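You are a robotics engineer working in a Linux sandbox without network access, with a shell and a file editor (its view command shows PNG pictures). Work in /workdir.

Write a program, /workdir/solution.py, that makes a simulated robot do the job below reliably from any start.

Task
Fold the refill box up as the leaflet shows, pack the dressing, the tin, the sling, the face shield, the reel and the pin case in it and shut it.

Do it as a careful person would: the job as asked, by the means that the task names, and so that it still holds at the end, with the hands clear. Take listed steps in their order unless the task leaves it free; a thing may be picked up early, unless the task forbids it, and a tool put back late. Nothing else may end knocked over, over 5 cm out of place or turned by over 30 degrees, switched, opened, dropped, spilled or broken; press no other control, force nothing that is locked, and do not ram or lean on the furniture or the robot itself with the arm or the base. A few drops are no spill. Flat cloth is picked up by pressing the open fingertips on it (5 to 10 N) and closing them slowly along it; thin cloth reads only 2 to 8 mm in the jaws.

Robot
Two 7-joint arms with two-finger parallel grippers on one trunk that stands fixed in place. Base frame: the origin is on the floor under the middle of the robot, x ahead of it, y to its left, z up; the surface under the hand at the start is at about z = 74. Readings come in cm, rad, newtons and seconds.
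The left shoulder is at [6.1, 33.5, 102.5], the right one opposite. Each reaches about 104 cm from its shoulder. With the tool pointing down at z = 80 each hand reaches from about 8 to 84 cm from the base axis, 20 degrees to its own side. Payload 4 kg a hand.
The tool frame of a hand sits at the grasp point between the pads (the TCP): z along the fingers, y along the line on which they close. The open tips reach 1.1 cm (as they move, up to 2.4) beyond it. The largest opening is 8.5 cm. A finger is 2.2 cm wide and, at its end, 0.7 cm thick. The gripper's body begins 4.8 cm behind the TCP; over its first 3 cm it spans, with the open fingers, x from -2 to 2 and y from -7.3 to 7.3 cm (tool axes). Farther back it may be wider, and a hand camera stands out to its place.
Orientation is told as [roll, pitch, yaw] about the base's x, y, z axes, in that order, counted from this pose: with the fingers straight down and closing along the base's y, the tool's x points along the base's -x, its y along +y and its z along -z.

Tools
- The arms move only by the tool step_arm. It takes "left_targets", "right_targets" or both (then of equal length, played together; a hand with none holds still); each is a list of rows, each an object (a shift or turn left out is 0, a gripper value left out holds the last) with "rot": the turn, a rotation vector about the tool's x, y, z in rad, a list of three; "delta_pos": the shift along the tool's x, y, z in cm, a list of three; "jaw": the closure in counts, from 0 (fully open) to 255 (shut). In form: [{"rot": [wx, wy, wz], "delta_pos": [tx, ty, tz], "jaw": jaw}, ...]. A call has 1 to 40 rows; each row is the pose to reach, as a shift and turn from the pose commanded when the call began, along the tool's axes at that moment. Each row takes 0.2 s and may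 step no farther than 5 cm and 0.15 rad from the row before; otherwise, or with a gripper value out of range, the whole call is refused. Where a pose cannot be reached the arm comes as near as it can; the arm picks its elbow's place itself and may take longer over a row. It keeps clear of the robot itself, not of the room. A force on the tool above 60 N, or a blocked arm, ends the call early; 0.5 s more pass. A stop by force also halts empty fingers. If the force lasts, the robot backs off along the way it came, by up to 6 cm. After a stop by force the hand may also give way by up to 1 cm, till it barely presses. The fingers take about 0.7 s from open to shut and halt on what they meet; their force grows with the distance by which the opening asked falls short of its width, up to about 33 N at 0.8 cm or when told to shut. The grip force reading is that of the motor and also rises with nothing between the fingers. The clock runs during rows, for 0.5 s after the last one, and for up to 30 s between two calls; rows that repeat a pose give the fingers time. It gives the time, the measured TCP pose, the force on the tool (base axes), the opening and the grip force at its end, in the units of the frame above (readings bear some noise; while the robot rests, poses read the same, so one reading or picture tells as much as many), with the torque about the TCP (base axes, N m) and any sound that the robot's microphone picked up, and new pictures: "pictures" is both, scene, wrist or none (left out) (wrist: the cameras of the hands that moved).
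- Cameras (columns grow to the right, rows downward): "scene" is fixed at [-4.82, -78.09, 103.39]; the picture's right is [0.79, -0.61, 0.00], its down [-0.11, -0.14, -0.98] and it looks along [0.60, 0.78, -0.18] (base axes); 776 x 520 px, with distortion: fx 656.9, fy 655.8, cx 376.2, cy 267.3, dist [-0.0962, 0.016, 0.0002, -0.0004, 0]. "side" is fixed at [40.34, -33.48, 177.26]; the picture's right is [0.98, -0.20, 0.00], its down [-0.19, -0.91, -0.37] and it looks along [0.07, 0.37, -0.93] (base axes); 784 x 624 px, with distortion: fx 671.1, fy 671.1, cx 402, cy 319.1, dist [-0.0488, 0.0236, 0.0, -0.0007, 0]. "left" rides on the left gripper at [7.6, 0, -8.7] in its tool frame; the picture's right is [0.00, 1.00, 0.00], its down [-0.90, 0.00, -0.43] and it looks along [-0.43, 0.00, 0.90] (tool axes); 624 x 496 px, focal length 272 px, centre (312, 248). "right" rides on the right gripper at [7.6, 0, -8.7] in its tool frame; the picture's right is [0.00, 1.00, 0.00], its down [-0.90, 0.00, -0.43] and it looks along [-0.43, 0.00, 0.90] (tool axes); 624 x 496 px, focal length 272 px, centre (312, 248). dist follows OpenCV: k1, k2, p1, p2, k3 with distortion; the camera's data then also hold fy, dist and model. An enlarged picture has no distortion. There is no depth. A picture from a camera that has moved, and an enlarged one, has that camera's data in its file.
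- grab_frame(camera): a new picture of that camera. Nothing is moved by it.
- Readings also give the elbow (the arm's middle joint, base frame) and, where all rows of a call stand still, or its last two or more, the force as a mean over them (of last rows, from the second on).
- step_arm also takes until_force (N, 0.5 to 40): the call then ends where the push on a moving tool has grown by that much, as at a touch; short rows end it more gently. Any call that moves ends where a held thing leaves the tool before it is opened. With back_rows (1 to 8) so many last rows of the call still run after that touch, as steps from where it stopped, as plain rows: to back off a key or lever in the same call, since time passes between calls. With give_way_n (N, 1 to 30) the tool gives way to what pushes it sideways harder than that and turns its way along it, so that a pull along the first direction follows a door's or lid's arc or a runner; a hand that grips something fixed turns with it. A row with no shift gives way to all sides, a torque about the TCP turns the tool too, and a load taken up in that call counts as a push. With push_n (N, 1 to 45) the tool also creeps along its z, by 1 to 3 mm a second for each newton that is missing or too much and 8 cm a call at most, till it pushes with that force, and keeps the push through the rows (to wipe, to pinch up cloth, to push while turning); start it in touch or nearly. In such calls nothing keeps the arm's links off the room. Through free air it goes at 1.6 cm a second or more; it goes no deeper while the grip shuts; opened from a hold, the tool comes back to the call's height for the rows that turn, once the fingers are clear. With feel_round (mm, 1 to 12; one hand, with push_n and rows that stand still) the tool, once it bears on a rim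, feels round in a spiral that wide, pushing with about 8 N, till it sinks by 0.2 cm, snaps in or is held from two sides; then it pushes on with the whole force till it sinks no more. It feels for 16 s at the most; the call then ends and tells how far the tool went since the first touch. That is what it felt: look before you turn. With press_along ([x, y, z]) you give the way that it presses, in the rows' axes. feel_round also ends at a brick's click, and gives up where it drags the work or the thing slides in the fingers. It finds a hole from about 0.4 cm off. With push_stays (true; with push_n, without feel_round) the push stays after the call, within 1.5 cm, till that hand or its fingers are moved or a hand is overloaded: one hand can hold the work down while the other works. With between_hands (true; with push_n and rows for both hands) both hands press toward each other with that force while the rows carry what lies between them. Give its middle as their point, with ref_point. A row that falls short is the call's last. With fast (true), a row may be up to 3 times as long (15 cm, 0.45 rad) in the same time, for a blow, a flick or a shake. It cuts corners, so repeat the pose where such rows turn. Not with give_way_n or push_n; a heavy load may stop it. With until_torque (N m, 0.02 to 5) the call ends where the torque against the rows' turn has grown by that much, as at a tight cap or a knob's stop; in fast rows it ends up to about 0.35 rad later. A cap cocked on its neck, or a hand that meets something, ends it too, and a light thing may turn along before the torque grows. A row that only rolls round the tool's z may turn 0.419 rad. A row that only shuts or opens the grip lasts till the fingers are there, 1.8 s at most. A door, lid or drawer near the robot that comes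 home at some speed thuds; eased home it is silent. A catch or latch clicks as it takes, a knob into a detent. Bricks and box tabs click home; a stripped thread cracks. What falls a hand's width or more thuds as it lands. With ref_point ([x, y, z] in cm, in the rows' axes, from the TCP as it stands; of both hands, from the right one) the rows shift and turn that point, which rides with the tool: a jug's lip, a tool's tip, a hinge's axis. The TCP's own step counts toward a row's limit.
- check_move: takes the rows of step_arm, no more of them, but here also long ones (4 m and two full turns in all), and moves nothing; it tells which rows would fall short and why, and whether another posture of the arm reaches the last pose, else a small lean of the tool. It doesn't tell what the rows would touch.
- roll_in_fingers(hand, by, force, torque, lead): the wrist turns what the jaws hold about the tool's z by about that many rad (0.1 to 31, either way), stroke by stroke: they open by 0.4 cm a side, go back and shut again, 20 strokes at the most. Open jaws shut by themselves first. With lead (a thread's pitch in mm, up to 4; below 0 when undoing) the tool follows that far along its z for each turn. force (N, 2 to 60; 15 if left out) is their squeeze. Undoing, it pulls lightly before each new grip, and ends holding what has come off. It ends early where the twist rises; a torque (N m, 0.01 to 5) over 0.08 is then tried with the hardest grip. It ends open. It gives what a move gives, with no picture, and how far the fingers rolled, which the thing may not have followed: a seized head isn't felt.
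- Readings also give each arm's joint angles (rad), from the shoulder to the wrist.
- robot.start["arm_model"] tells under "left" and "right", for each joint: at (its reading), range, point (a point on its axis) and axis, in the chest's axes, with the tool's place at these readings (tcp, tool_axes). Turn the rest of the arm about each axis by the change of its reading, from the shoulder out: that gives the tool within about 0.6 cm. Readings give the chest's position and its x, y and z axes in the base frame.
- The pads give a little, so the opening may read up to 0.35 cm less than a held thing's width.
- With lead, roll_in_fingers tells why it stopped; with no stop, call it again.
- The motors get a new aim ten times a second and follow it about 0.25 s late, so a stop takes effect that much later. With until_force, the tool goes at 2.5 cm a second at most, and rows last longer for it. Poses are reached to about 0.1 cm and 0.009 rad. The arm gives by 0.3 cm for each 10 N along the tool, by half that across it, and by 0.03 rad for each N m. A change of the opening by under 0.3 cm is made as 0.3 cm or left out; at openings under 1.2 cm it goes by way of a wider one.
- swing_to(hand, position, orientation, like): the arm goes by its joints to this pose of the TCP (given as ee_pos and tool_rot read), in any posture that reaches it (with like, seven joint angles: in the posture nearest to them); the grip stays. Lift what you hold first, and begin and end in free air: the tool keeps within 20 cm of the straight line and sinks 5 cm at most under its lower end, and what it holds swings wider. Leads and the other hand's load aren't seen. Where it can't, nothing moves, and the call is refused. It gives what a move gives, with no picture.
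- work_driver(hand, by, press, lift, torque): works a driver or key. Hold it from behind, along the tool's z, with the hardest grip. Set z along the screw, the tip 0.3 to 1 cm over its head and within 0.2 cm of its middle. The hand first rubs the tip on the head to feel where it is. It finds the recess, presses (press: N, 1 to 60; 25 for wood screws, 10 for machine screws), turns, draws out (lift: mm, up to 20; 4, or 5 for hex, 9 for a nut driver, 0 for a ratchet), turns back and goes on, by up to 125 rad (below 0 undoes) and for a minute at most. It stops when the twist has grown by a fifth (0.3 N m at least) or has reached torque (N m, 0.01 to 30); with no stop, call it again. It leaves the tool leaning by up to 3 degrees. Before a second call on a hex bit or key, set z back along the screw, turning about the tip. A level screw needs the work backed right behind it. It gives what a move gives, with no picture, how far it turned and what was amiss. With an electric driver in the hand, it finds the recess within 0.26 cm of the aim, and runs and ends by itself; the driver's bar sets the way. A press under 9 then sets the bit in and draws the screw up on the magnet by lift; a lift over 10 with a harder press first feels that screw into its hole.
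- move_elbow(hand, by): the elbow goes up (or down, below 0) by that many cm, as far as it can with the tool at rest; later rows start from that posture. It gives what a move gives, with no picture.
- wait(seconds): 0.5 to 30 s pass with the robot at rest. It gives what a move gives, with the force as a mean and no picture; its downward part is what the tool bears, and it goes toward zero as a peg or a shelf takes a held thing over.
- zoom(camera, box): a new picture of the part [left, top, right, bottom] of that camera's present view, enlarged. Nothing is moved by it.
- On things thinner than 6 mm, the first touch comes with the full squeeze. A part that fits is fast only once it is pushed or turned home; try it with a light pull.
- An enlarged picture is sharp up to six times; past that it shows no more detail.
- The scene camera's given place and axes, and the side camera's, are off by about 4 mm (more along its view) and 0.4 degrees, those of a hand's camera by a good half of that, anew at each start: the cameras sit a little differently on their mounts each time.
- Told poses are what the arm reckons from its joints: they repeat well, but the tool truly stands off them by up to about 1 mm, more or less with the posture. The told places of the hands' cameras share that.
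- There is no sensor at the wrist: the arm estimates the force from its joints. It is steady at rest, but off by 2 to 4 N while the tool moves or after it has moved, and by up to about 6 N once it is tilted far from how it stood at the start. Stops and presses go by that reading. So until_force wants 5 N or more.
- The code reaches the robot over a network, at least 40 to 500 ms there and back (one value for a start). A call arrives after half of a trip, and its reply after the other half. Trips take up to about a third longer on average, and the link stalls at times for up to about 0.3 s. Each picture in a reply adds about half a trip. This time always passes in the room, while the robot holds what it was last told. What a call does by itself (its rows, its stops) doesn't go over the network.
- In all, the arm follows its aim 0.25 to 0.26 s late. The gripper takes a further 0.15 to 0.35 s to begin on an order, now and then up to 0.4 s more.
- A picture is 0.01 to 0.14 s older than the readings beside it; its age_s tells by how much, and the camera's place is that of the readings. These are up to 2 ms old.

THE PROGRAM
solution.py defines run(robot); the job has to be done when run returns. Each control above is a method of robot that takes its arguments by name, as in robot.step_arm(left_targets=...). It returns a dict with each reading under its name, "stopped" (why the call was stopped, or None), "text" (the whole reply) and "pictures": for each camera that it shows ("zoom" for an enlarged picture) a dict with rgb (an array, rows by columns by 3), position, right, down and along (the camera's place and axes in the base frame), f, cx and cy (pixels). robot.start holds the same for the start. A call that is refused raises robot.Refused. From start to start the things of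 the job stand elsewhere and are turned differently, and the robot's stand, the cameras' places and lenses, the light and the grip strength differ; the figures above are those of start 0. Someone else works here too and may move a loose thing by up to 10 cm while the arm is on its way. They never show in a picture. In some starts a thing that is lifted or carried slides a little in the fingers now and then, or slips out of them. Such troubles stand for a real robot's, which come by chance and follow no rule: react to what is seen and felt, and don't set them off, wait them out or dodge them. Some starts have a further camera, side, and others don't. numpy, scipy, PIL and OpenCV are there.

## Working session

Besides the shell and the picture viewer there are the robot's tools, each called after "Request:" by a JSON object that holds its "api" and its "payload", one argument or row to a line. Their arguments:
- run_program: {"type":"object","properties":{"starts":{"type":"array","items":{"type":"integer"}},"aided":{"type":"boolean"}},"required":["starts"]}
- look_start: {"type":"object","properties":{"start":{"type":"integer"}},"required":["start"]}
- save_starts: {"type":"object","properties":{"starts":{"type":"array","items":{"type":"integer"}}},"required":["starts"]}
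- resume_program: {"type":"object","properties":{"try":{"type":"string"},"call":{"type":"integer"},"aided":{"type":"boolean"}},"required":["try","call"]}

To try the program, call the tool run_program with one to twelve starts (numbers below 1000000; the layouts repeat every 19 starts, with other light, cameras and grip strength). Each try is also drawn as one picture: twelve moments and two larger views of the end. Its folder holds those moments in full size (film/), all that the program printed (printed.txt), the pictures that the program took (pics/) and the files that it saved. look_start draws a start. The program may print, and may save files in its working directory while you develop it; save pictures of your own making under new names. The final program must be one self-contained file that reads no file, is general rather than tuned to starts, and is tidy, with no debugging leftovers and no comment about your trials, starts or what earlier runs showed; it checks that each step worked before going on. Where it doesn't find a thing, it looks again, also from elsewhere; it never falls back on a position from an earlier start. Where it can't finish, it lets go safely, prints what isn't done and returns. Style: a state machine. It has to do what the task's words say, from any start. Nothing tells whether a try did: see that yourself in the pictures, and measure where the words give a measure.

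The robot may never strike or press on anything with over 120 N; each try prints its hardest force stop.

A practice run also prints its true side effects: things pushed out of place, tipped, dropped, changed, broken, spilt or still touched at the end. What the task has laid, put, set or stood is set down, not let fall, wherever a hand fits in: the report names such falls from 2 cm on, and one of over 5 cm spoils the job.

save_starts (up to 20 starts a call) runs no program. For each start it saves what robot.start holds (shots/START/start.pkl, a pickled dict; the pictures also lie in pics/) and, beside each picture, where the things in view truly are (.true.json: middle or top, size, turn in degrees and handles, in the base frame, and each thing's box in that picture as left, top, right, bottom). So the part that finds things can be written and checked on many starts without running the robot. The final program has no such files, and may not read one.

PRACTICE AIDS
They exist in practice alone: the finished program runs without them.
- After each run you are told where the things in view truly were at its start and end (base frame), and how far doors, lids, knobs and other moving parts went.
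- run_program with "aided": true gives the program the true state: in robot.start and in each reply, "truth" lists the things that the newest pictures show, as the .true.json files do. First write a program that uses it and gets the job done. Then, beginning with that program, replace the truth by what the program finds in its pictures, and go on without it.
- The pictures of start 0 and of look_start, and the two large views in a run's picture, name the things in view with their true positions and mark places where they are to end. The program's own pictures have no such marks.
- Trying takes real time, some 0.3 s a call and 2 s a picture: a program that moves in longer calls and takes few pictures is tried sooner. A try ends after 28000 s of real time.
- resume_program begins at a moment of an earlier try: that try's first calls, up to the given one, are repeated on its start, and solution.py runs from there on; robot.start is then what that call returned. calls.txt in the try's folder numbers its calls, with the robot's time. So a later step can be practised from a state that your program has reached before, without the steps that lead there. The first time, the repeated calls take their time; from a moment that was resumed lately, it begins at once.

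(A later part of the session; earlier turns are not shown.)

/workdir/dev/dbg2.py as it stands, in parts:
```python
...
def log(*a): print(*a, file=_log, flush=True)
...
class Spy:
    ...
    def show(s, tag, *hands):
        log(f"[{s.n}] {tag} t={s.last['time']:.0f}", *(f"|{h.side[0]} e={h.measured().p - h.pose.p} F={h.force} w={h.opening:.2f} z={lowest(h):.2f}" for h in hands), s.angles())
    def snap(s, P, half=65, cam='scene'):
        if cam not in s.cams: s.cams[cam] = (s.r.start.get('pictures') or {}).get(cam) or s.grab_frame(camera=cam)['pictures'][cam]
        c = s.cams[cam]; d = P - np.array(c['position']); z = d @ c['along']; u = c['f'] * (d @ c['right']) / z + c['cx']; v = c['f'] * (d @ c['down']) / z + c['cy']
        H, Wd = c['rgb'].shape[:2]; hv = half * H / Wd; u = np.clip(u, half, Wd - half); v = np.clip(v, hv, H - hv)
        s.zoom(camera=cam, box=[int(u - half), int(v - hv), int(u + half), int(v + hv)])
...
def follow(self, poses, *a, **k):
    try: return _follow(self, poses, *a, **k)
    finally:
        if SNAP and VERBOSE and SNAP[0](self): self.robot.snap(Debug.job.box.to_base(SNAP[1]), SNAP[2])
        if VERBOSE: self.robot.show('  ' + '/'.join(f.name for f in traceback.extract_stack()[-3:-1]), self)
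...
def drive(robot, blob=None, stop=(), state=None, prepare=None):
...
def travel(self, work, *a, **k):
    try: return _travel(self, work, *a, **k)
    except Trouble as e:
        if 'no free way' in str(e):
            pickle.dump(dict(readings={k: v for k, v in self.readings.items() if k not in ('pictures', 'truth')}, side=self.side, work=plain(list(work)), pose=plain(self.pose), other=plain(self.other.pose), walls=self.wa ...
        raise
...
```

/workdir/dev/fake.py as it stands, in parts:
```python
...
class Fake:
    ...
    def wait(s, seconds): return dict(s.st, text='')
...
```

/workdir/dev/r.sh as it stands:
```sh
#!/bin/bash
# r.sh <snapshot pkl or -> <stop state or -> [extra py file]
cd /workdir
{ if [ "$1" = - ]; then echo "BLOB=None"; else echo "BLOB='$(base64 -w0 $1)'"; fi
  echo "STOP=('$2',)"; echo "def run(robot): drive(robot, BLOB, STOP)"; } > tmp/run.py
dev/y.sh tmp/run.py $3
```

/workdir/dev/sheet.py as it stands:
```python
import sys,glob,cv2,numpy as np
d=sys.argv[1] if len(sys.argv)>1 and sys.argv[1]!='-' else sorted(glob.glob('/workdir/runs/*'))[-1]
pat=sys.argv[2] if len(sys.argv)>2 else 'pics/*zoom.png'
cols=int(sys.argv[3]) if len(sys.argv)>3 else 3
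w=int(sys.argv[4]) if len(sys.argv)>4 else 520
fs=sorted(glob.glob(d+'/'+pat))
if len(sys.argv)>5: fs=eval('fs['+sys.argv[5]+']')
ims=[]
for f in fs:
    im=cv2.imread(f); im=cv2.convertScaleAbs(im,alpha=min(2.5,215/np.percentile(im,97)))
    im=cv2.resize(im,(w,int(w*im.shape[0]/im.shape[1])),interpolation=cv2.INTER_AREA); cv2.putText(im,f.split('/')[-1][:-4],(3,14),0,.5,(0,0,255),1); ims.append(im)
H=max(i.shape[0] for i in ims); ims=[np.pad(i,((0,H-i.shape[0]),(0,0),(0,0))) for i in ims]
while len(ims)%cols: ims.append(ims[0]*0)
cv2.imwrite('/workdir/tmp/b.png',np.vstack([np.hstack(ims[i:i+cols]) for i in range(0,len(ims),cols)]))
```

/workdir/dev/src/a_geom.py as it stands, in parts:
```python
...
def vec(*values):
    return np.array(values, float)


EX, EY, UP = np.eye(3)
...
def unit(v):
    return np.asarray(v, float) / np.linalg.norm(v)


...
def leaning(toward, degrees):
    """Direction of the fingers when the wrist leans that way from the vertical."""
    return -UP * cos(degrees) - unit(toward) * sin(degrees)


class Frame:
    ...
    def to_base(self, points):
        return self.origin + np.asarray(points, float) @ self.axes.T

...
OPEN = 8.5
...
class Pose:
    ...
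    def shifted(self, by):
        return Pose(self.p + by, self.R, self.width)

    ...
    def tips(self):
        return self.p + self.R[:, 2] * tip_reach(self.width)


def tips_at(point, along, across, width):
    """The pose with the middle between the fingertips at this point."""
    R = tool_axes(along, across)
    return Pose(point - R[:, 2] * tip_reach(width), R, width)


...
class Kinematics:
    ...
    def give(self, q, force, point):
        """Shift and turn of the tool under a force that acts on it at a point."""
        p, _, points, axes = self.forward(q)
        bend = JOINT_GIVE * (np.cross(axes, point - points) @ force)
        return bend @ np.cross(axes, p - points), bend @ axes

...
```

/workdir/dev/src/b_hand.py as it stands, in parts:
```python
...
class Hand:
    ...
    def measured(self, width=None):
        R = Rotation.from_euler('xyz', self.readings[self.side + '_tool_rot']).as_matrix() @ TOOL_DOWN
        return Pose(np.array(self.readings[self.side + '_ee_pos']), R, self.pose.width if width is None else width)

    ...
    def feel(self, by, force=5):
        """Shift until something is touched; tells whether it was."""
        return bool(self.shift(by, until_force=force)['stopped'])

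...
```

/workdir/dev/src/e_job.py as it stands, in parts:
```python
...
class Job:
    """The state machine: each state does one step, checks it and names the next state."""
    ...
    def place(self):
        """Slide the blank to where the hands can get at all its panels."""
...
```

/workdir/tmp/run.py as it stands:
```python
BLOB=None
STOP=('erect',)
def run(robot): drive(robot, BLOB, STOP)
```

```bash
cd /workdir && cat dev/y.sh; echo ------; cat dev/dbg2.py; echo ------; cat dev/l.sh; echo -----; cat dev/g.sh; echo ----; cat dev/ops.py
```

```text
#!/bin/bash
cd /workdir; dev/mk.sh dev/src/[a-e]_*.py dev/model.py dev/dbg2.py "$@"
------


# ---- development only
import pickle, base64, traceback
np.set_printoptions(precision=2, suppress=True, linewidth=200)
_log = open('log.txt', 'w')
def log(*a): print(*a, file=_log, flush=True)
TRUE_NAME = lambda n: n.replace('near', 'left').replace('far', 'right').replace('flap', 'lid flap').replace('wing', 'lid wing')
def lowest(h):
    p = h.measured(h.opening); return p.tips()[2] - 1.1 * abs(p.R[2, 0]) - p.width / 2 * abs(p.R[2, 1]) - TABLE
class Spy:
    def __init__(s, robot, n=0):
        s.r = robot; s.start = robot.start; s.Refused = robot.Refused; s.n = n; s.truth = robot.start.get('truth'); s.last = dict(robot.start); s.known = {}; s.note(); s.cams = {}
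        if 'arm_model' not in s.start: s.start = {**s.start, **MODEL}
    def note(s):
        for x in s.truth or []: s.known[x['name'].replace('refill box ', '')] = dict(x, n=s.n)
    def __getattr__(s, name):
        def f(**kw):
            r = getattr(s.r, name)(**kw); s.n += 1; s.last.update(r); s.reply = r
            if r.get('truth'): s.truth = r['truth']; s.note()
            ex = [l for l in r['text'].split('\n') if not l.startswith(('time', 'left_', 'right_', 'chest', 'left joints', 'right joints')) and 'times; it has' not in l and 'force on the tool changed' not in l and l.strip() and name not in ('zoom', 'grab_frame')]
            if ex: log('      (%d %s)' % (s.n, name), ' / '.join(ex)[:200])
            return r
        return f
    def angles(s):
        if 'refill box' not in s.known: return ''
        ab = lambda k: ''.join(w[0] for w in k.split()).upper(); b = s.known['refill box']
        t = ' '.join(f"{ab(k)}={v['now']:.0f}" for k, v in sorted(s.known.items()) if 'now' in v and abs(v['now']) > .5 and v['n'] >= b['n'])
        return t + f" box={b['centre'][0]},{b['centre'][1]},{b['yaw']:.0f}" + (f",z{b['centre'][2]},t{b['tilt']}" if b['tilt'] else '')
    def show(s, tag, *hands):
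        log(f"[{s.n}] {tag} t={s.last['time']:.0f}", *(f"|{h.side[0]} e={h.measured().p - h.pose.p} F={h.force} w={h.opening:.2f} z={lowest(h):.2f}" for h in hands), s.angles())
    def snap(s, P, half=65, cam='scene'):
        if cam not in s.cams: s.cams[cam] = (s.r.start.get('pictures') or {}).get(cam) or s.grab_frame(camera=cam)['pictures'][cam]
        c = s.cams[cam]; d = P - np.array(c['position']); z = d @ c['along']; u = c['f'] * (d @ c['right']) / z + c['cx']; v = c['f'] * (d @ c['down']) / z + c['cy']
        H, Wd = c['rgb'].shape[:2]; hv = half * H / Wd; u = np.clip(u, half, Wd - half); v = np.clip(v, hv, H - hv)
        s.zoom(camera=cam, box=[int(u - half), int(v - hv), int(u + half), int(v + hv)])
VERBOSE = True; SNAP = None
_follow = Hand.follow
def follow(self, poses, *a, **k):
    try: return _follow(self, poses, *a, **k)
    finally:
        if SNAP and VERBOSE and SNAP[0](self): self.robot.snap(Debug.job.box.to_base(SNAP[1]), SNAP[2])
        if VERBOSE: self.robot.show('  ' + '/'.join(f.name for f in traceback.extract_stack()[-3:-1]), self)
Hand.follow = follow
_agree = agreement
def agreement(*a):
    r = _agree(*a); Debug.agreed = r
    if r[0] < .88 or r[1] < 200: log('     weak fit %.2f %d' % r, vec(a[1].x, a[1].y, a[1].yaw))
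    return r
def plain(x):
    if isinstance(x, Hand): return ('#hand', x.side)
    if isinstance(x, (Frame, Pose, Table)): return ('#' + type(x).__name__, plain(x.__dict__))
    if isinstance(x, dict): return {k: plain(v) for k, v in x.items()}
    if isinstance(x, (list, tuple)): return type(x)(plain(v) for v in x)
    return x
def unplain(x, job):
    if isinstance(x, tuple) and x and isinstance(x[0], str) and x[0].startswith('#'):
        if x[0] == '#hand': return getattr(job, x[1])
        o = object.__new__(globals()[x[0][1:]]); o.__dict__.update(unplain(x[1], job)); return o
    if isinstance(x, dict): return {k: unplain(v, job) for k, v in x.items()}
    if isinstance(x, (list, tuple)): return type(x)(unplain(v, job) for v in x)
    return x
class Debug(Job):
    def picture(self, hand):
        v = super().picture(hand); S = self.robot; p = dict(S.reply['pictures'][hand.side]); p['rgb'] = cv2.imencode('.png', p['rgb'])[1]
        pickle.dump(dict(picture=p, side=hand.side, error=np.median(self.camera_errors[hand.side] or [np.zeros(4)], axis=0), balls=hand.other.balls(), pose=plain(hand.measured()), opening=hand.opening,
                         box=self.box and (self.box.x, self.box.y, self.box.yaw), angles=dict(self.angles), known=S.known, by=[f.name for f in traceback.extract_stack()[-4:-1]]), open('v%03d.pkl' % S.n, 'wb'))
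        return v
    def locate(self, views, free=()):
        super().locate(views, free); S = self.robot; t = S.known.get('refill box'); b = self.box
        log(f'[{S.n}] LOOK', vec(b.x, b.y, b.yaw), 'err', vec(b.x - t['centre'][0], b.y - t['centre'][1], b.yaw - t['yaw']) if t else '', '%.2f %d' % self.agreed,
            *(f"{n}={self.angles[n]:.0f}({S.known.get(TRUE_NAME(n), {}).get('now', np.nan):.0f})" for n in free))
    def save(self, state):
        skip = ('robot', 'left', 'right', 'readings', 'arm', 'other', 'kin')
        d = {k: plain({a: b for a, b in o.__dict__.items() if a not in skip}) for k, o in (('job', self), ('left', self.left), ('right', self.right))}
        pickle.dump(dict(d, state=state, n=self.robot.n, known=self.robot.known), open('s%03d.pkl' % self.robot.n, 'wb'))
        self.robot.show('STATE ' + state)
    def load(self, blob):
        d = pickle.loads(base64.b64decode(blob))
        for k, o in (('job', self), ('left', self.left), ('right', self.right)): o.__dict__.update(unplain(d[k], self))
        self.robot.n = d['n']; self.robot.known = {**d['known'], **self.robot.known}
        return d['state']

def drive(robot, blob=None, stop=(), state=None, prepare=None):
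    j = Debug(Spy(robot)); first = j.load(blob) if blob else 'survey'; state = state or first
    Debug.job = j
    if prepare: prepare(j)
    try:
        while state:
            j.save(state)
            if state in stop: break
            state = j.step(state) if hasattr(j, 'step') else getattr(j, state)()
        else: j.save('end')
    except Exception:
        log(traceback.format_exc(limit=-3)); j.robot.show('EXC', j.left, j.right)
    return j
_travel = Hand.travel
def travel(self, work, *a, **k):
    try: return _travel(self, work, *a, **k)
    except Trouble as e:
        if 'no free way' in str(e):
            pickle.dump(dict(readings={k: v for k, v in self.readings.items() if k not in ('pictures', 'truth')}, side=self.side, work=plain(list(work)), pose=plain(self.pose), other=plain(self.other.pose), walls=self.walls, a=a, k=k), open('noway%03d.pkl' % self.robot.n, 'wb'))
        raise
Hand.travel = travel
------
#!/bin/bash
# l.sh <width> <cols> <px> [first call] [run dir]
cd /workdir; d=${5:-$(ls -d runs/* | tail -1)}
awk -v n=${4:-0} '{ if (match($0,/^\[[0-9]+\]/)) on = (substr($0,2,RLENGTH-2)+0 >= n); if (on || n==0) print }' $d/log.txt | sed -E 's/e=\[0. 0. 0.\] //g; s/  */ /g; s/\[ /[/g; s/ \]/]/g; s/(LBE|RBE|RFE)=(8[5-9]|9[0-3]) //g; s/ t=[0-9]+//' | cut -c1-${1:-190}
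ls $d/pics/*zoom.png >/dev/null 2>&1 && python3 dev/sheet.py - 'pics/*zoom.png' ${2:-3} ${3:-520}; date
-----
#!/bin/bash
# short log of all starts of the last run
cd /workdir; n=${1:-$(ls runs | tail -1 | cut -c1-3)}
for d in runs/${n}_*; do echo "== $d"; grep -h "LOOK\|STATE\|EXC\|Trouble\|TROUBLE\|weak\|Error\|^      (" $d/log.txt | cut -c1-${2:-170} | sed 's/e=\[0. 0. 0.\] //g; s/  */ /g'; done; date
----
def bear(S, h, force, zero, against=0 * UP, point=None):
    h.rest = h.pose; point = h.pose.tips() if point is None else point
    want = force * UP + against
    way = -unit(h.arm.give(h.joints, force * UP, point)[0] * vec(.38, .38, 1) + h.arm.give(h.joints, against, point)[0] * .5)
    h.follow([h.pose] * 6, push_n=float(-want @ way), push_stays=True, press_along=(h.pose.R.T @ way).tolist())
    S.show('   bear %s' % way, h); h.zero = zero; h.point = point

def hold(S, h, box, x, y, toward, lean, width=OPEN, force=36, z=0, against=0 * UP):
    toward = unit(toward); across = np.cross(UP, toward)
    P = box.place([tips_at(vec(x, y, z + 1.5 + 1.1 * sin(lean)), leaning(toward, lean), across, width)])[0]
    if P.R[2, 0] < 0: P = P.flipped()
    h.travel([P], either_way=False); S.show('hold: room=%.1f q=%s' % (h.planned, h.joints), h)
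    zero = h.force
    h.feel(-3 * UP, 6); S.show('  touch %s' % box.to_local(h.measured().tips()), h)
    bear(S, h, force, zero, against)

def release(h, up=3):
    if getattr(h, 'rest', None):
        log('   release', h.force, h.measured().p - h.rest.p)
        here = h.measured(); h.pose = Pose(h.against(here, h.force - h.zero, h.point).p, h.rest.R, here.width)
        try: h.follow([Pose(here.p, h.rest.R, here.width), Pose(here.p + up * UP, h.rest.R, here.width)])
        except Trouble as e: log(e)
        log('   released', h.measured().p - h.pose.p); h.rest = None; h.pose = h.measured(); return
    try: h.follow([h.pose.shifted(up * UP)])
    except Trouble as e: log(e)
    h.pose = h.measured()

def park(h, box):
    s = 1 if h.side == 'left' else -1
    p = h.pose.p; h.follow([Pose(vec(p[0], p[1], max(p[2], TABLE + 13)), h.pose.R, h.pose.width), Pose(vec(np.clip(p[0], 40, 55), box.y + s * 24, TABLE + 16), h.pose.R, h.pose.width)])

def lift(S, h, box, hinge, out, L, want, first=40, extra=(), back=True):
    z = leaning(out, 4)
    def at(x, zz, w=OPEN, s=0 * UP): return box.place([finger_at(hinge + out * x + UP * zz + s, z, out, w)])[0]
    h.travel([at(L + .8, 1.2), at(L * cos(first), L * sin(first))] + [f(at) for f in extra]); S.show('lift: room=%.1f q=%s' % (h.planned, h.joints), h)
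    p0 = h.pose
    h.feel(-2.2 * UP); z0 = 1.2 + (h.pose.p - p0.p)[2] + .02
    x = L - .085 * want
    for i in range(4):
        h.follow([at(x, z0)] * 2); f = h.force @ box.axes @ out
        e = L + .8 + (box.axes.T @ (h.measured().p - p0.p)) @ out
        S.show('  z0=%.2f pre=%.2f e=%.2f f=%.1f' % (z0, L - x, e - L, f), h)
        if f > want - 1.5: break
        x -= min(.7, (want - f) * .12)
    d = e - L
    h.follow([at(x - L + L * cos(a), z0 + L * sin(a) - a / 200) for a in np.linspace(0, first, int(first / 11) + 2)[1:]]); S.show('  first', h)
    if back: h.follow([at(L * cos(first) + d + 1, z0 + L * sin(first)), at(e + .5, z0 + 1.2), at(e + .4, z0 + .1)])
    return at, d, z0

def crease(S, h, box, hinge, out, L, want, over=180, dwell=8, slide=0 * UP, narrow=OPEN):
    r2 = L - .9 if L < 5 else 4
    at, d, z0 = lift(S, h, box, hinge, out, L, want, extra=[lambda at: at(-r2 / 2, r2, narrow, slide * .6), lambda at: at(-r2, .4, narrow, slide)])
    arc = lambda r, a: at(r * cos(a) + d * .5, r * sin(a) + z0 + .25, narrow, slide * np.clip((a - 96) / 40, 0, 1))
    h.follow([at(L * cos(a) + d - .7, z0 + max(.1, L * sin(a) - 1.0), np.interp(a, [50, 90], [OPEN, narrow])) for a in (15, 26, 37, 48, 59, 70, 80, 90)]
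             + [arc(r2, a) for a in np.linspace(112, over, 6)] + [arc(r2, over)] * dwell); S.show('  over', h)
    h.follow([arc(r2, a) for a in np.linspace(over, 70, 4)[1:]] + [arc(r2 + 3, 70)]); S.show('  back')

def side(S, h, box, sx, y, back=True):
    L = 5.0
    at, d, z0 = lift(S, h, box, vec(sx * 10.66, y, 0), sx * EX, L, 13, extra=[lambda at: at(0, 4)])
    h.follow([at(L * cos(a) + d - .7, z0 + max(.1, L * sin(a) - 1.0)) for a in (15, 26, 37, 48, 59, 70)] + [at(d + .4, 4)] + [at(d - .3, 4)] * 3); S.show('  up', h)
    if back: h.follow([at(d + 4.6, 3.6), at(d + 4.6, 9)]); S.show('  back')

def preroll(S, h, box):
    L = 5.05
    at, d, z0 = lift(S, h, box, vec(0, -12.9, 0), -EY, L, 12, first=50, extra=[lambda at: at(-3.6, .5, 4)])
    F = lambda y, z, lean=4, w=4: box.place([finger_at(vec(0, y - d, z + z0), leaning(-EY, lean), -EY, w)])[0]
    h.follow([at(L * cos(a) + d - .7, z0 + max(.1, L * sin(a) - 1.0), np.interp(a, [37, 80], [OPEN, 4])) for a in (15, 26, 37, 48, 59, 70, 80)]
             + [F(-12.2, 4.0), F(-11, 3.6), F(-10, 2.8), F(-9.5, 1.8), F(-9.3, 1.0)] + [F(-9.3, .2)] * 10); S.show('  p3', h)
    h.follow([F(-9.5, 2), F(-11.5, 4), F(-14.5, 4.5), F(-15, 8, w=OPEN)]); S.show('  back')

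def fwset(S, h, box):
    at, d, z0 = lift(S, h, box, vec(-2.5, -7.66, 0), -EY, 5.2, 12, first=68, back=False)
    h.follow([at(6.5, 4), at(7, 9)]); S.show('  set', h)

def straddle(S, h, box):
    along = unit(-UP + EX * .27 - EY * .25)
    P = lambda z: box.place([finger_at(vec(11.3, 2.5, z), along, EX, 8)])[0]
    h.follow([P(3.6)], step=.7, angle=.06); S.show('  straddle', h)
    h.feel(-2.5 * UP, 7); S.show('  touch %s' % box.to_local(h.measured().tips()), h)
    h.press(35); S.show('  held %s' % box.to_local(h.measured().tips()), h)

def corner(box, x, y, z, theta, lean, w):
    u = vec(cos(theta), -sin(theta), 0); v = np.cross(UP, u)
    return box.place([finger_at(vec(x, y, z) - 1.1 * v, leaning(u, lean), u, w)])[0]

def diagonal(S, h, box):
    C = lambda *a: corner(box, *a)
    sn = lambda: S.snap(box.to_base(vec(-5, -6, 3)), 70)
    a = [C(-11.0, -13.3, 1.0, 60, 9, OPEN), C(-10.0, -13.3, 1.0, 60, 9, OPEN), C(-8.6, -13.3, 1.8, 60, 9, OPEN), C(-7.2, -13.3, 2.1, 60, 9, OPEN), C(-6.2, -13.3, 2.1, 60, 9, OPEN), C(-6.2, -13.3, 1.2, 60, 9, OPEN)]
    b = [C(-6.2, -7.66 - 5.3 * cos(t) + .3, 5.0 * sin(t) - 1.4, 60, np.interp(t, [30, 90], [9, 0]), OPEN) for t in np.linspace(32, 90, 7)]
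    c = [C(-6.2, -7.5, 3.5, 60, 22, OPEN), C(-5, -7.5, 3.5, 90, 24, OPEN)]
    d = [C(-5, -7.5, z, 90, l, w) for z, l, w in ((3.7, 28, 4.6), (2.3, 19, 3.9), (2.0, 8, 2.5), (2.0, 0, 1.4))]
    h.travel(a + b + c + d); S.show('diag: room=%.1f q=%s' % (h.planned, h.joints), h); sn()
    h.follow(a[1:], step=1); S.show(' a', h); sn()
    h.follow(b, step=1); S.show(' b', h); sn()
    h.follow(c[:1], angle=.07); S.show(' c1', h); sn()
    h.follow(c[1:]); S.show(' c2', h)
    for i, q in enumerate(d):
        h.follow(smooth(h.pose, q, 5) + [q]); S.show(' d%d' % i, h); sn()

def smooth(a, b, n):
    b = b if b.R[:, 1] @ a.R[:, 1] > 0 else b.flipped()
    spin = rotvec(a.R.T @ b.R)
    return [Pose(a.p + (b.p - a.p) * t, a.R @ turn(spin * t), a.width + (b.width - a.width) * t) for t in np.arange(1, n + 1) / n]

def raise_lid(S, h, box):
    at, d, z0 = lift(S, h, box, vec(0, 12.56, 0), EY, 14.45, 10, first=45, back=False)

def fork(box, bw, ld, r, lean, w=4, x=0):
    phi = bw + ld
    P = vec(x, 7.66 + 4.9 * cos(bw) + r * cos(phi) + .15 * sin(phi), .15 + 4.9 * sin(bw) + r * sin(phi) - .15 * cos(phi))
    along = leaning(EY, lean); upper = vec(0, -cos(lean), sin(lean))
    s = np.sign(upper @ vec(0, -sin(phi), cos(phi)))
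    Q = box.place([tips_at(P - 1.1 * upper * s, along, EX, w)])[0]
    return Q if Q.R[2, 0] > 0 else Q.flipped()

def rim(S, h, box, lean=50, force=15):
    Q = box.place([tips_at(vec(0, -7.3 + 1.1 * cos(lean), 6.5 + 1.1 * sin(lean)), leaning(-EY, lean), EX, 4)])[0]
    h.travel([Q]); zero = h.force
    h.feel(-3 * UP, 6); S.show('  touch %s' % box.to_local(h.measured().tips()), h); bear(S, h, force, zero)

def flap(S, h, box, over=102):
    L = 4.1
    at, d, z0 = lift(S, h, box, vec(0, 26.85, 0), EY, L, 13)
    h.follow([at(L * cos(a) + d - .7, z0 + max(.1, L * sin(a) - 1.0)) for a in (15, 26, 37, 48, 59, 70, 80)] + [at(3 * cos(over) + .15 + d * .5, 3)] * 9); S.show('  over', h)
    h.follow([at(3.2, 2.5), at(3.2, 6)]); S.show('  back')

def backwall(S, h, box):
    def G(phi, lean, w, r=19.2):
        along = leaning(-EY, lean)
        return box.place([tips_at(vec(0, 7.66 + r * cos(phi), .15 + r * sin(phi)) - 1.5 * along, along, EY, w)])[0]
    up = [G(p, max(0, (p - 20) * .68), 0) for p in (10, 20, 30, 40, 50, 60, 70, 80, 90, 97)]
    P = [G(0, 0, 7).shifted(5 * UP), G(0, 0, 7)] + up
    h.travel(P); S.show('above room=%.1f' % h.planned, h)
    h.follow([P[1]], step=2); h.follow([G(0, 0, 0)] * 6); S.show('pinch', h)
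    h.follow(up + up[-1:] * 8, step=2, carrying=True); S.show(' up', h)
    h.follow([G(p, (p - 35) * .8, 0) for p in (85, 70, 55)], step=2); S.show(' down', h)
    h.follow([G(55, 16, 5)] * 3 + [G(55, 16, 5).shifted(6 * UP)]); S.show(' off', h)

def shut(S, L, R, box):
    sn = lambda: S.snap(box.to_base(vec(0, -2, 6)), 90)
    def push(bw, ld, r, lean):
        phi = bw + ld; along = leaning(EY, lean); rear = vec(0, cos(lean), -sin(lean))
        P = vec(0, 7.66 + 4.9 * cos(bw) + min(r, 14.4) * cos(phi) + .15 * sin(phi), .15 + 4.9 * sin(bw) + min(r, 14.4) * sin(phi) - .15 * cos(phi))
        P = P + along * max(0, r - 14.4) + rear * .75 * (phi < 180 - lean)
        return box.place([finger_at(P, along, -EY, OPEN)])[0]
    cage = lambda lean, y=7.87: box.place([finger_at(vec(0, y, 3.8), leaning(EY, lean), EY, OPEN)])[0]
    def T(y, z, lean=35): return box.place([tips_at(vec(0, y - 1.1 * cos(lean), z - 1.1 * sin(lean)), leaning(-EY, lean), EX, 4)])[0]
    def edge(bw, ld, r, lean, roll=0):
        phi = bw + ld; along = leaning(EY, lean); rear = vec(0, cos(lean), -sin(lean))
        P = vec(0, 7.66 + 4.9 * cos(bw) + min(r, 14.4) * cos(phi) + .15 * sin(phi), .15 + 4.9 * sin(bw) + min(r, 14.4) * sin(phi) - .15 * cos(phi))
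        return box.place([tips_at(P + along * max(0, r - 14.4) + rear * 1.1, along, EX * cos(roll) + rear * sin(roll), .6)])[0]
    P = [edge(22, 0, 16.8, 12).shifted(box.axes @ EY * 1.5), edge(22, 2, 16.8, 12), edge(38, 4, 16.8, 12), edge(55, 7, 16.6, 12), edge(72, 10, 12.5, 16), edge(88, 13, 11.5, 20), edge(90, 25, 10, 26)]
    Q = [edge(90, 30, 9.5, 28, 45), edge(90, 35, 9, 30, 90)]
    Q += smooth(Q[-1], push(90, 40, 8.5, 33), 8)
    C = [push(90, 52, 7.8, 35), cage(35), cage(33)]
    L.travel(P + Q + C + [cage(10)], height=19); S.show('L room %.1f' % L.planned, L)
    L.follow(P[1:], step=2); S.show(' p', L)
    L.follow(Q, step=1); S.show(' rolled', L)
    L.follow(C, step=1); S.show(' caged', L); sn()
    release(R, .25); R.shift(-7 * R.pose.R[:, 2]); S.show(' R off', L)
    R.follow([T(-12, 12), T(-8.2, 11)]); S.show(' R over', R)
    for y, z in ((-7.7, 9.3), (-7.0, 8.4), (-5.7, 7.8)):
        R.follow([T(y, z)], step=.6); S.show(' tuck', L, R)
    sn()
    L.follow([cage(27.5)], angle=.04); S.show(' L71', L, R)
    R.follow([T(-5.9, 6.8)], step=.6); S.show(' tuck', L, R)
    L.follow([cage(22)], angle=.04); S.show(' L76', L, R); sn()
    R.follow([T(-9, 7.5), T(-16, 14)], step=2); S.show(' away', L)
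    for lean in (15, 9, 6):
        L.follow([cage(lean)], angle=.04); S.show(' lean%d' % lean, L)
    S.wait(seconds=6); sn()
    L.shift(box.axes @ vec(0, .5, .8), step=.3); S.show('up1', L); L.shift(vec(0, 0, 1), step=.3); S.show('up2', L); L.shift(vec(0, 0, 8), step=1); S.show('free', L); sn()
    S.wait(seconds=10); L.shift(UP); S.show('later', L)
```

```bash
cd /workdir && cat dev/e21.py; echo ------; cat dev/e23.py; ls runs | tail -20; ls runs/056*
```

```text
def run(robot):
    S = Spy(robot); L, R = hands(S); box = Frame(50.4, 19.2, -1)
    park(L, box)
    hold(S, R, box, 0, 15, vec(0, -1, 0), 34, width=5)
    crease(S, L, S.frame(), vec(10.2, 21.8, 0), EX, 4.1, 13, narrow=5)
    crease(S, L, S.frame(), vec(-10.2, 21.8, 0), -EX, 4.1, 13, narrow=5)
    flap(S, L, S.frame())
    L.shift(8 * UP); release(R); R.shift(10 * UP)
    rim(S, R, S.frame())
    backwall(S, L, S.frame())
    S.snap(box.to_base(vec(0, 8, 8)), 130)
------
def run(robot):
    S = Spy(robot); L, R = hands(S); box = Frame(51.3, 19.2, -2)
    sn = lambda: S.snap(box.to_base(vec(0, -2, 6)), 90)
    cage = lambda lean, y=7.87: box.place([finger_at(vec(0, y, 3.8), leaning(EY, lean), EY, OPEN)])[0]
    def T(y, z, lean=35): return box.place([tips_at(vec(0, y - 1.1 * cos(lean), z - 1.1 * sin(lean)), leaning(-EY, lean), EX, 4)])[0]
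    log('camera dirs', box.axes.T @ L.pose.R[:, 0], box.axes.T @ R.pose.R[:, 0], gap(L.arm.balls(L.pose, L.joints), R.arm.balls(R.pose, R.joints)))
    log(R.room([T(-6, 6.4, 25)]))
    R.follow([T(-6.0, 6.5, 25)], step=.6, angle=.06); S.show(' tuck', L, R)
    for lean, y in ((22, -6.0), (19, -6.15), (16, -6.35)):
        R.follow([T(y, 6.5, 25)], step=.6)
        L.follow([cage(lean)], angle=.04); S.show(' lean%d' % lean, L, R)
    sn()
    R.follow([T(-9, 7.5), T(-16, 14)], step=2); S.show(' away', L)
    for lean in (12, 9, 6):
        L.follow([cage(lean)], angle=.04); S.show(' lean%d' % lean, L)
    S.wait(seconds=6); sn()
    L.shift(box.axes @ vec(0, .5, .8), step=.3); S.show('up1', L); L.shift(vec(0, 0, 1), step=.3); S.show('up2', L); L.shift(vec(0, 0, 8), step=1); S.show('free', L); sn()
    S.wait(seconds=10); L.shift(UP); S.show('later', L)
042_start8
043_start0
043_start15
043_start6
044_start0
045_start1
045_start15
045_start3
046_start1
047_start1
047_start18
048_start1
049_start1
050_start1
051_start1
052_start1
053_start1
054_start1
055_start1
056_start1
calls.txt
film
film.png
log.txt
pics
printed.txt
s119.pkl
solution.py
v124.pkl
v129.pkl
v142.pkl
```

View /workdir/start0/pics/000_left.png

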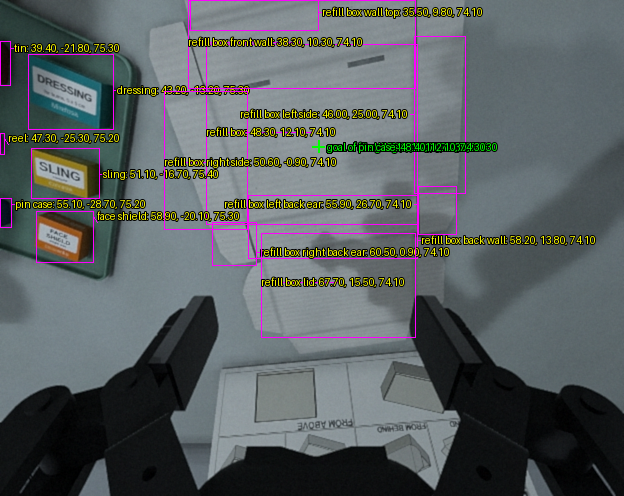

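```bash
cd /workdir && dev/l.sh 220 3 520
```

```text
[119] STATE erect FW=34 IW=84 LFE=90 LS=46 WT=10 box=47.4,17.0,-1
 (120 step_arm) stopped in row 2 (left hand): the held thing left the tool; the commanded pose is now the measured one
[121] let_go/release |l e=[-0.03 -0.01 -0.01] F=[-0.3 -0.6 -0.3] w=4.99 z=3.11 FW=34 LFE=90 LS=46 box=47.2,16.9,-1
[122] travel/travel |l e=[0.02 0.05 -0.07] F=[1.1 -0.5 1.3] w=8.47 z=21.80 FW=34 IW=84 LFE=90 LS=46 WT=10 box=47.2,16.9,-1
[123] travel/travel |r e=[-0.06 0.06 -0.01] F=[-0.6 0.4 -2.2] w=8.47 z=10.96 FW=34 IW=84 LFE=90 LS=46 WT=10 box=47.2,16.9,-1
[124] LOOK [47.25 16.73 -1.19] err [0.05 -0.17 -0.19] 0.99 1184
[125] erect/hold |r e=[-0.07 -0.05 -0.08] F=[-1.1 0.5 -1.9] w=4.99 z=1.41 FW=34 IW=84 LFE=90 LS=46 WT=10 box=47.2,16.9,-1
[126] feel/shift |r F=[-1.4 -0.9 0.] w=4.99 z=0.29 FW=34 IW=84 LFE=87 LS=46 WT=10 box=47.2,16.9,-1
[127] hold/bear |r F=[-3.5 -2.9 33.8] w=5.28 z=0.20 FW=34 IW=84 LFE=85 LS=46 WT=10 box=47.2,16.9,-1
[128] travel/travel |l e=[-0.01 0.03 -0.04] F=[-1. 0.7 2.2] w=8.47 z=11.96 FW=34 IW=84 LFE=85 LS=46 WT=10 box=47.2,16.9,-1
[129] LOOK [47.2 16.83 -1.] err [-0. -0.07 0.] 0.97 928
[130] raise_panel/lift |l e=[0.07 0.02 -0.04] F=[1.3 0.1 1.7] w=8.47 z=1.16 FW=34 IW=84 LFE=85 LS=46 box=47.2,16.9,-1
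[131] feel/shift |l F=[-0.5 0.5 1.9] w=8.47 z=0.00 FW=34 IW=84 LFE=85 LS=46 box=47.2,16.9,-1
[132] raise_panel/lift |l e=[0.78 0.28 0.22] F=[12.6 0.7 1.7] w=8.56 z=0.20 FW=34 IW=84 LFE=85 LS=46 RS=2 box=47.1,17.0,-1
[133] raise_panel/lift |l e=[0.56 0.29 0.23] F=[8.8 0.5 2.3] w=8.56 z=3.36 FW=34 IW=84 LFE=85 LS=46 RS=44 box=47.1,17.0,-1
[134] raise_side/raise_panel |l e=[-0.01 0.09 -0.09] F=[-0.8 -1. 1.9] w=8.47 z=0.03 FW=34 IW=84 LFE=85 LS=46 RS=17 box=47.1,17.0,-1
[135] raise_side/raise_panel |l e=[0.42 0.15 -0.13] F=[8. 0.5 -2.7] w=8.52 z=3.92 FW=34 IW=84 LFE=85 LS=46 RS=92 box=47.1,17.0,-1
[136] drive/erect |l e=[0.19 0.13 0.05] F=[2.2 1.1 3.2] w=8.52 z=1.62 FW=34 LFE=85 LS=46 RS=89 box=47.1,17.0,-1
[137] feel/shift |l F=[3. 0.3 2.6] w=8.52 z=0.70 FW=34 LFE=85 LS=46 RS=88 box=47.1,17.0,-1
[138] erect/bear |l F=[4.4 -0.6 38.7] w=8.64 z=0.24 FW=34 LFE=85 LS=46 RS=92 box=47.1,17.0,-1
 (139 step_arm) stopped in row 2 (right hand): the held thing left the tool; the commanded pose is now the measured one
[140] let_go/release |r e=[0.01 0.06 0.] F=[0.6 0. -1.6] w=4.99 z=3.15 FW=34 LFE=85 LS=46 RS=92 box=47.1,17.0,-1
[141] travel/travel |r e=[0.03 -0.07 0.03] F=[-0.1 -0.1 0.] w=8.47 z=13.01 FW=34 IW=84 LFE=85 LS=46 RS=92 box=47.1,17.0,-1
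[142] LOOK [47.2 16.8 -0.19] err [0.1 -0.2 0.81] 1.00 755 front wall=38(34)
[143] travel/travel |r e=[0.01 -0.03 -0.] F=[-0.6 0. -1.3] w=8.47 z=0.97 FW=34 LFE=85 LS=46 RS=92 WT=10 box=47.1,17.0,-1
[144] drive/erect |r e=[-0.43 0.14 0.26] F=[-6.6 0.8 4.7] w=8.52 z=1.42 FW=34 IW=84 LFE=88 LS=92 RS=92 WT=10 box=47.1,17.0,0
[145] drive/erect |r e=[-0.34 -0.29 -0.17] F=[-7.4 -2.8 -2.] w=8.47 z=1.51 FW=34 IW=84 LFE=88 LS=92 RS=92 WT=10 box=47.1,17.0,0
[146] drive/erect |r e=[-0.22 -0.26 -0.13] F=[-3.1 -3.3 -0.9] w=8.52 z=2.89 FW=47 IW=84 LFE=88 LS=92 RS=92 WT=10 box=47.1,17.0,0
[147] drive/erect |r e=[-0.23 -0.29 -0.21] F=[-3.5 -2.4 -3.2] w=6.88 z=3.40 FW=65 IW=84 LFE=89 LS=92 RS=92 WT=10 box=47.1,17.0,0
[148] drive/erect |r e=[-0.28 -0.45 -0.07] F=[-4.4 -5.3 0.2] w=4.32 z=3.63 FW=90 IW=84 LFE=90 LS=92 RS=92 WT=10 box=47.1,17.0,-1
[149] drive/erect |r e=[0.15 -0.33 -0.01] F=[-0.8 -3.4 -0.3] w=7.56 z=3.92 IW=79 LFE=93 LS=78 RS=92 WT=9 box=47.1,17.1,-1
[150] drive/erect |r e=[-0.05 -0.25 -0.06] F=[-3.6 -4.4 -3.4] w=5.56 z=3.73 FW=90 IW=79 LFE=93 LS=78 RS=92 WT=9 box=47.1,17.1,-1
[151] drive/erect |r e=[0.06 -0.14 0.03] F=[-1.2 -2.8 -1.7] w=4.99 z=3.69 FW=88 IW=78 LFE=90 LS=77 RS=92 WT=8 box=47.1,17.1,-1
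[152] drive/erect |r e=[0.07 -0.07 0.39] F=[-3.2 -2.5 5.6] w=4.37 z=3.56 FW=90 IW=87 LFE=93 LS=79 RS=92 WT=7 box=47.1,17.1,-1
 (153 step_arm) stopped in row 6 (right hand): the held thing left the tool; the commanded pose is now the measured one
[154] drive/erect |r e=[0.17 -0.11 0.48] F=[-2. -4.9 8.8] w=3.64 z=2.98 FW=90 IW=106 LFE=91 LS=82 RS=92 WT=13 box=47.1,17.1,-1
[155] drive/erect |r e=[0.19 -0.04 1.34] F=[-2.2 -10. 21.7] w=3.29 z=2.75 FW=90 IW=111 LFE=91 LS=84 RS=92 WT=22 box=47.1,17.1,-1
[156] drive/erect |r e=[0.28 -0.05 1.11] F=[-0.8 -8.6 18.4] w=2.88 z=1.82 FW=90 IW=118 LFE=91 LS=86 RS=92 WT=31 box=47.1,17.1,-1
[157] drive/erect |r e=[0.24 0.27 0.25] F=[2.4 1.8 3.5] w=0.92 z=0.91 FW=91 IW=123 LFE=90 LS=88 RS=92 WT=56 box=47.1,17.1,0
[158] drive/erect |r e=[0.04 0.31 0.1] F=[1.6 3.4 0.8] w=1.24 z=0.80 FW=90 IW=121 LFE=90 LS=88 RS=92 WT=54 box=47.1,17.1,0
 (159 step_arm) stopped in row 2 (left hand): the held thing left the tool; the commanded pose is now the measured one
[162] let_go/release |l e=[0. 0. -0.02] F=[-0.4 -0.5 -0.5] w=8.47 z=3.13 FW=90 IW=121 LFE=90 LS=88 RS=89 WT=53 box=47.0,16.8,0
[164] drive/erect |l e=[-0.12 0.01 -0.07] F=[-0.6 -0.7 1.5] w=8.47 z=9.06 FW=90 IW=121 LFE=90 LS=88 RS=89 WT=53 box=47.0,16.8,0
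[166] travel/travel |l e=[-0.12 0.05 -0.01] F=[-0.5 0.3 -1.] w=0.00 z=9.59 FW=90 IW=121 LFE=90 LS=88 RS=89 WT=53 box=47.0,16.8,0
[168] feel/shift |l e=[-0.08 0.04 -0.07] F=[0.1 1.3 0.2] w=0.00 z=6.53 FW=90 IW=121 LFE=90 LS=88 RS=89 WT=53 box=47.0,16.8,0
[170] drive/erect |l e=[-0.08 0.04 -0.04] F=[0.2 1.4 0.1] w=0.00 z=6.56 FW=90 IW=121 LFE=90 LS=88 RS=89 WT=53 box=47.0,16.8,0
[172] feel/shift |l F=[-0.3 0.8 3.6] w=0.00 z=5.64 FW=90 IW=120 LFE=90 LS=88 RS=88 WT=54 box=47.0,16.8,0
[174] drive/erect |l e=[0.01 -0.04 -0.1] F=[0.3 -0.6 -1.5] w=0.00 z=6.50 FW=90 IW=120 LFE=90 LS=88 RS=88 WT=54 box=47.1,16.8,0
[176] feel/shift |l e=[0.06 -0.12 1.91] F=[-6.4 3.5 33.5] w=0.00 z=5.51 FW=90 IW=116 LFE=90 LS=88 RS=88 WT=60 box=47.1,16.8,0,z74.2,t1
[178] drive/erect |l e=[-0. 0. -0.13] F=[-0.4 -0.3 -0.8] w=0.00 z=6.47 FW=90 IW=120 LFE=90 LS=88 RS=88 WT=55 box=47.0,16.9,0
[180] drive/erect |l e=[0.02 0.05 -0.05] F=[-0.1 -1.9 -0.4] w=8.52 z=14.31 FW=90 IW=120 LFE=90 LS=88 RS=88 WT=55 box=47.1,16.8,0
[181] drive/erect |r e=[0.06 0.14 -0.02] F=[-1.9 1.2 -0.8] w=3.00 z=1.68 FW=89 IW=110 LFE=90 LS=86 RS=86 WT=39 box=47.1,16.2,0
[182] drive/erect |r e=[0.08 0.11 0.05] F=[1.2 0.1 -1.] w=8.47 z=16.97 FW=49 IW=72 LFE=87 LS=56 RS=56 WT=25 box=46.5,15.0,0
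Traceback (most recent call last):
 File "solution.py", line 1101, in drive
 state = j.step(state) if hasattr(j, 'step') else getattr(j, state)()
 ~~~~~~~~~~~~~~~~~^^
 File "solution.py", line 1005, in erect
 raise Trouble('the tabs have not clicked')
<run_path>.Trouble: the tabs have not clicked

[182] EXC |l e=[0.01 0.04 -0.1] F=[0. -1.6 -0.4] w=8.52 z=14.25 |r e=[0.08 0.11 0.05] F=[1.2 0.1 -1.] w=8.47 z=16.97 FW=49 IW=72 LFE=87 LS=56 RS=56 WT=25 box=46.5,15.0,0
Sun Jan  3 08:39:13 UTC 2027
```

View /workdir/tmp/b.png

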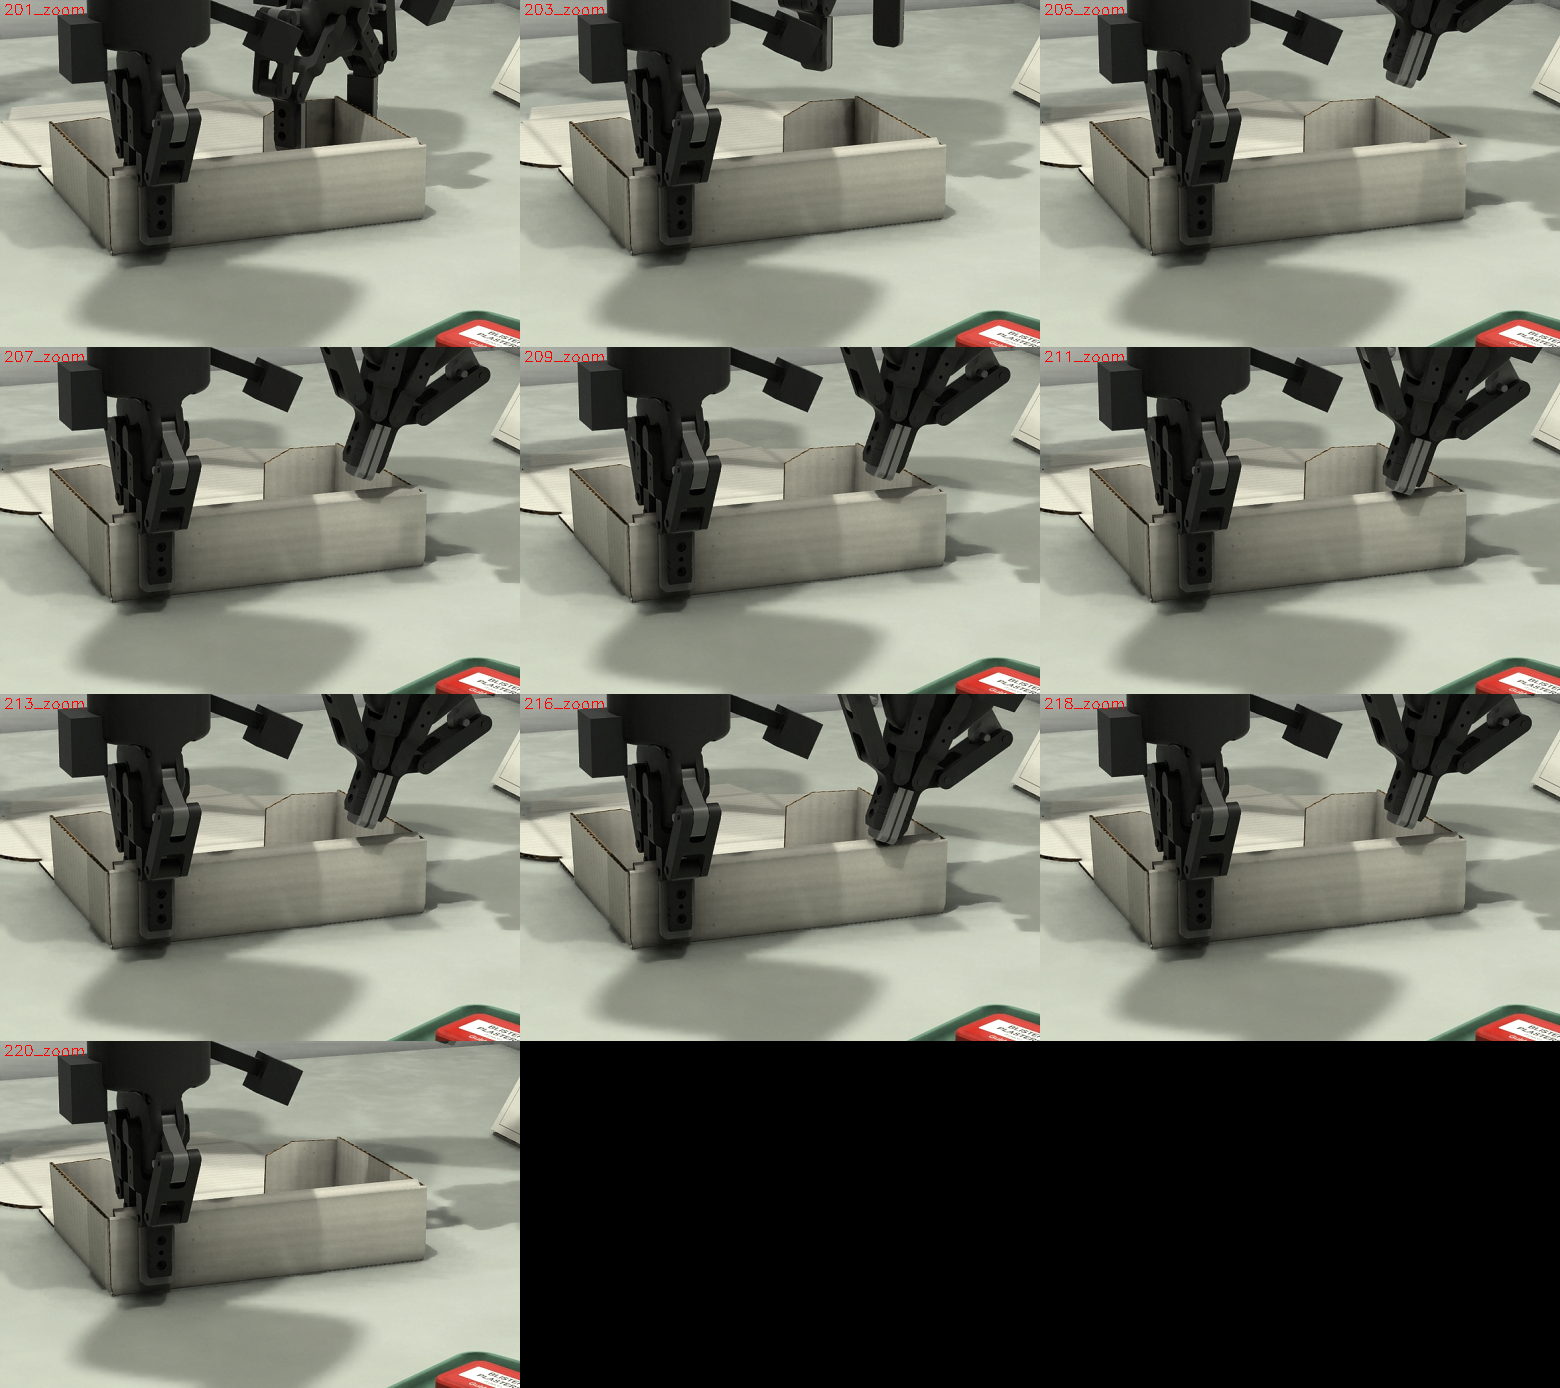

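```bash
cd /workdir && cat runs/056_start1/calls.txt | sed -n 150,170p | cut -c1-160; cat > tmp/x.py <<'E'
def erect_a(self):
    left, right = self.left, self.right
    S = self.robot
    self.held = None
    over, = self.box.place([tips_at(vec(4, -7.0, 6.6), leaning(EX, 20), EX, 0)])
    left.travel([over.shifted(3 * UP), over], height=10)
    for slope, force in ((0.5, 25), (0.5, 35), (0.5, 45), (0.8, 45)):
        left.feel(-2 * UP, 6)
        want = self.box.axes @ vec(0, slope, -1)
        way = unit(left.arm.give(left.joints, want, left.pose.tips())[0])
        log('way', way, 'want', unit(want))
        left.follow([left.pose] * 8, push_n=float(min(45, force * unit(want) @ way)), press_along=(left.pose.R.T @ way).tolist())
        S.wait(seconds=2); S.show('waited', left, right)
        S.snap(self.box.to_base(vec(0,-5,4)), 100)
        left.pose = left.measured(); left.follow([over])
        if 'click' in left.heard: break
Job.erect_a = erect_a
def run(robot):
    def prep(j):
        j.robot.n = 164; j.left.pose = j.left.measured(OPEN); j.right.pose = j.right.measured(1.25); j.left.bearing = None
    drive(robot, BLOB, STOP, state='erect_a', prepare=prep)
E
dev/r.sh runs/056_start1/s119.pkl - tmp/x.py
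```

```text
150 301.6 s step_arm
151 303.6 s step_arm
152 305.7 s step_arm
153 308.1 s step_arm
154 309.1 s step_arm
155 311.2 s step_arm
156 313.3 s step_arm
157 316.2 s step_arm
158 319.1 s step_arm
159 320.4 s step_arm
160 321.5 s step_arm
161 321.9 s grab_frame
162 322.6 s zoom
163 324.9 s step_arm
164 325.3 s zoom
165 327.9 s step_arm
166 328.3 s zoom
167 330.7 s step_arm
168 331.1 s zoom
169 332.4 s step_arm
170 332.7 s zoom
```

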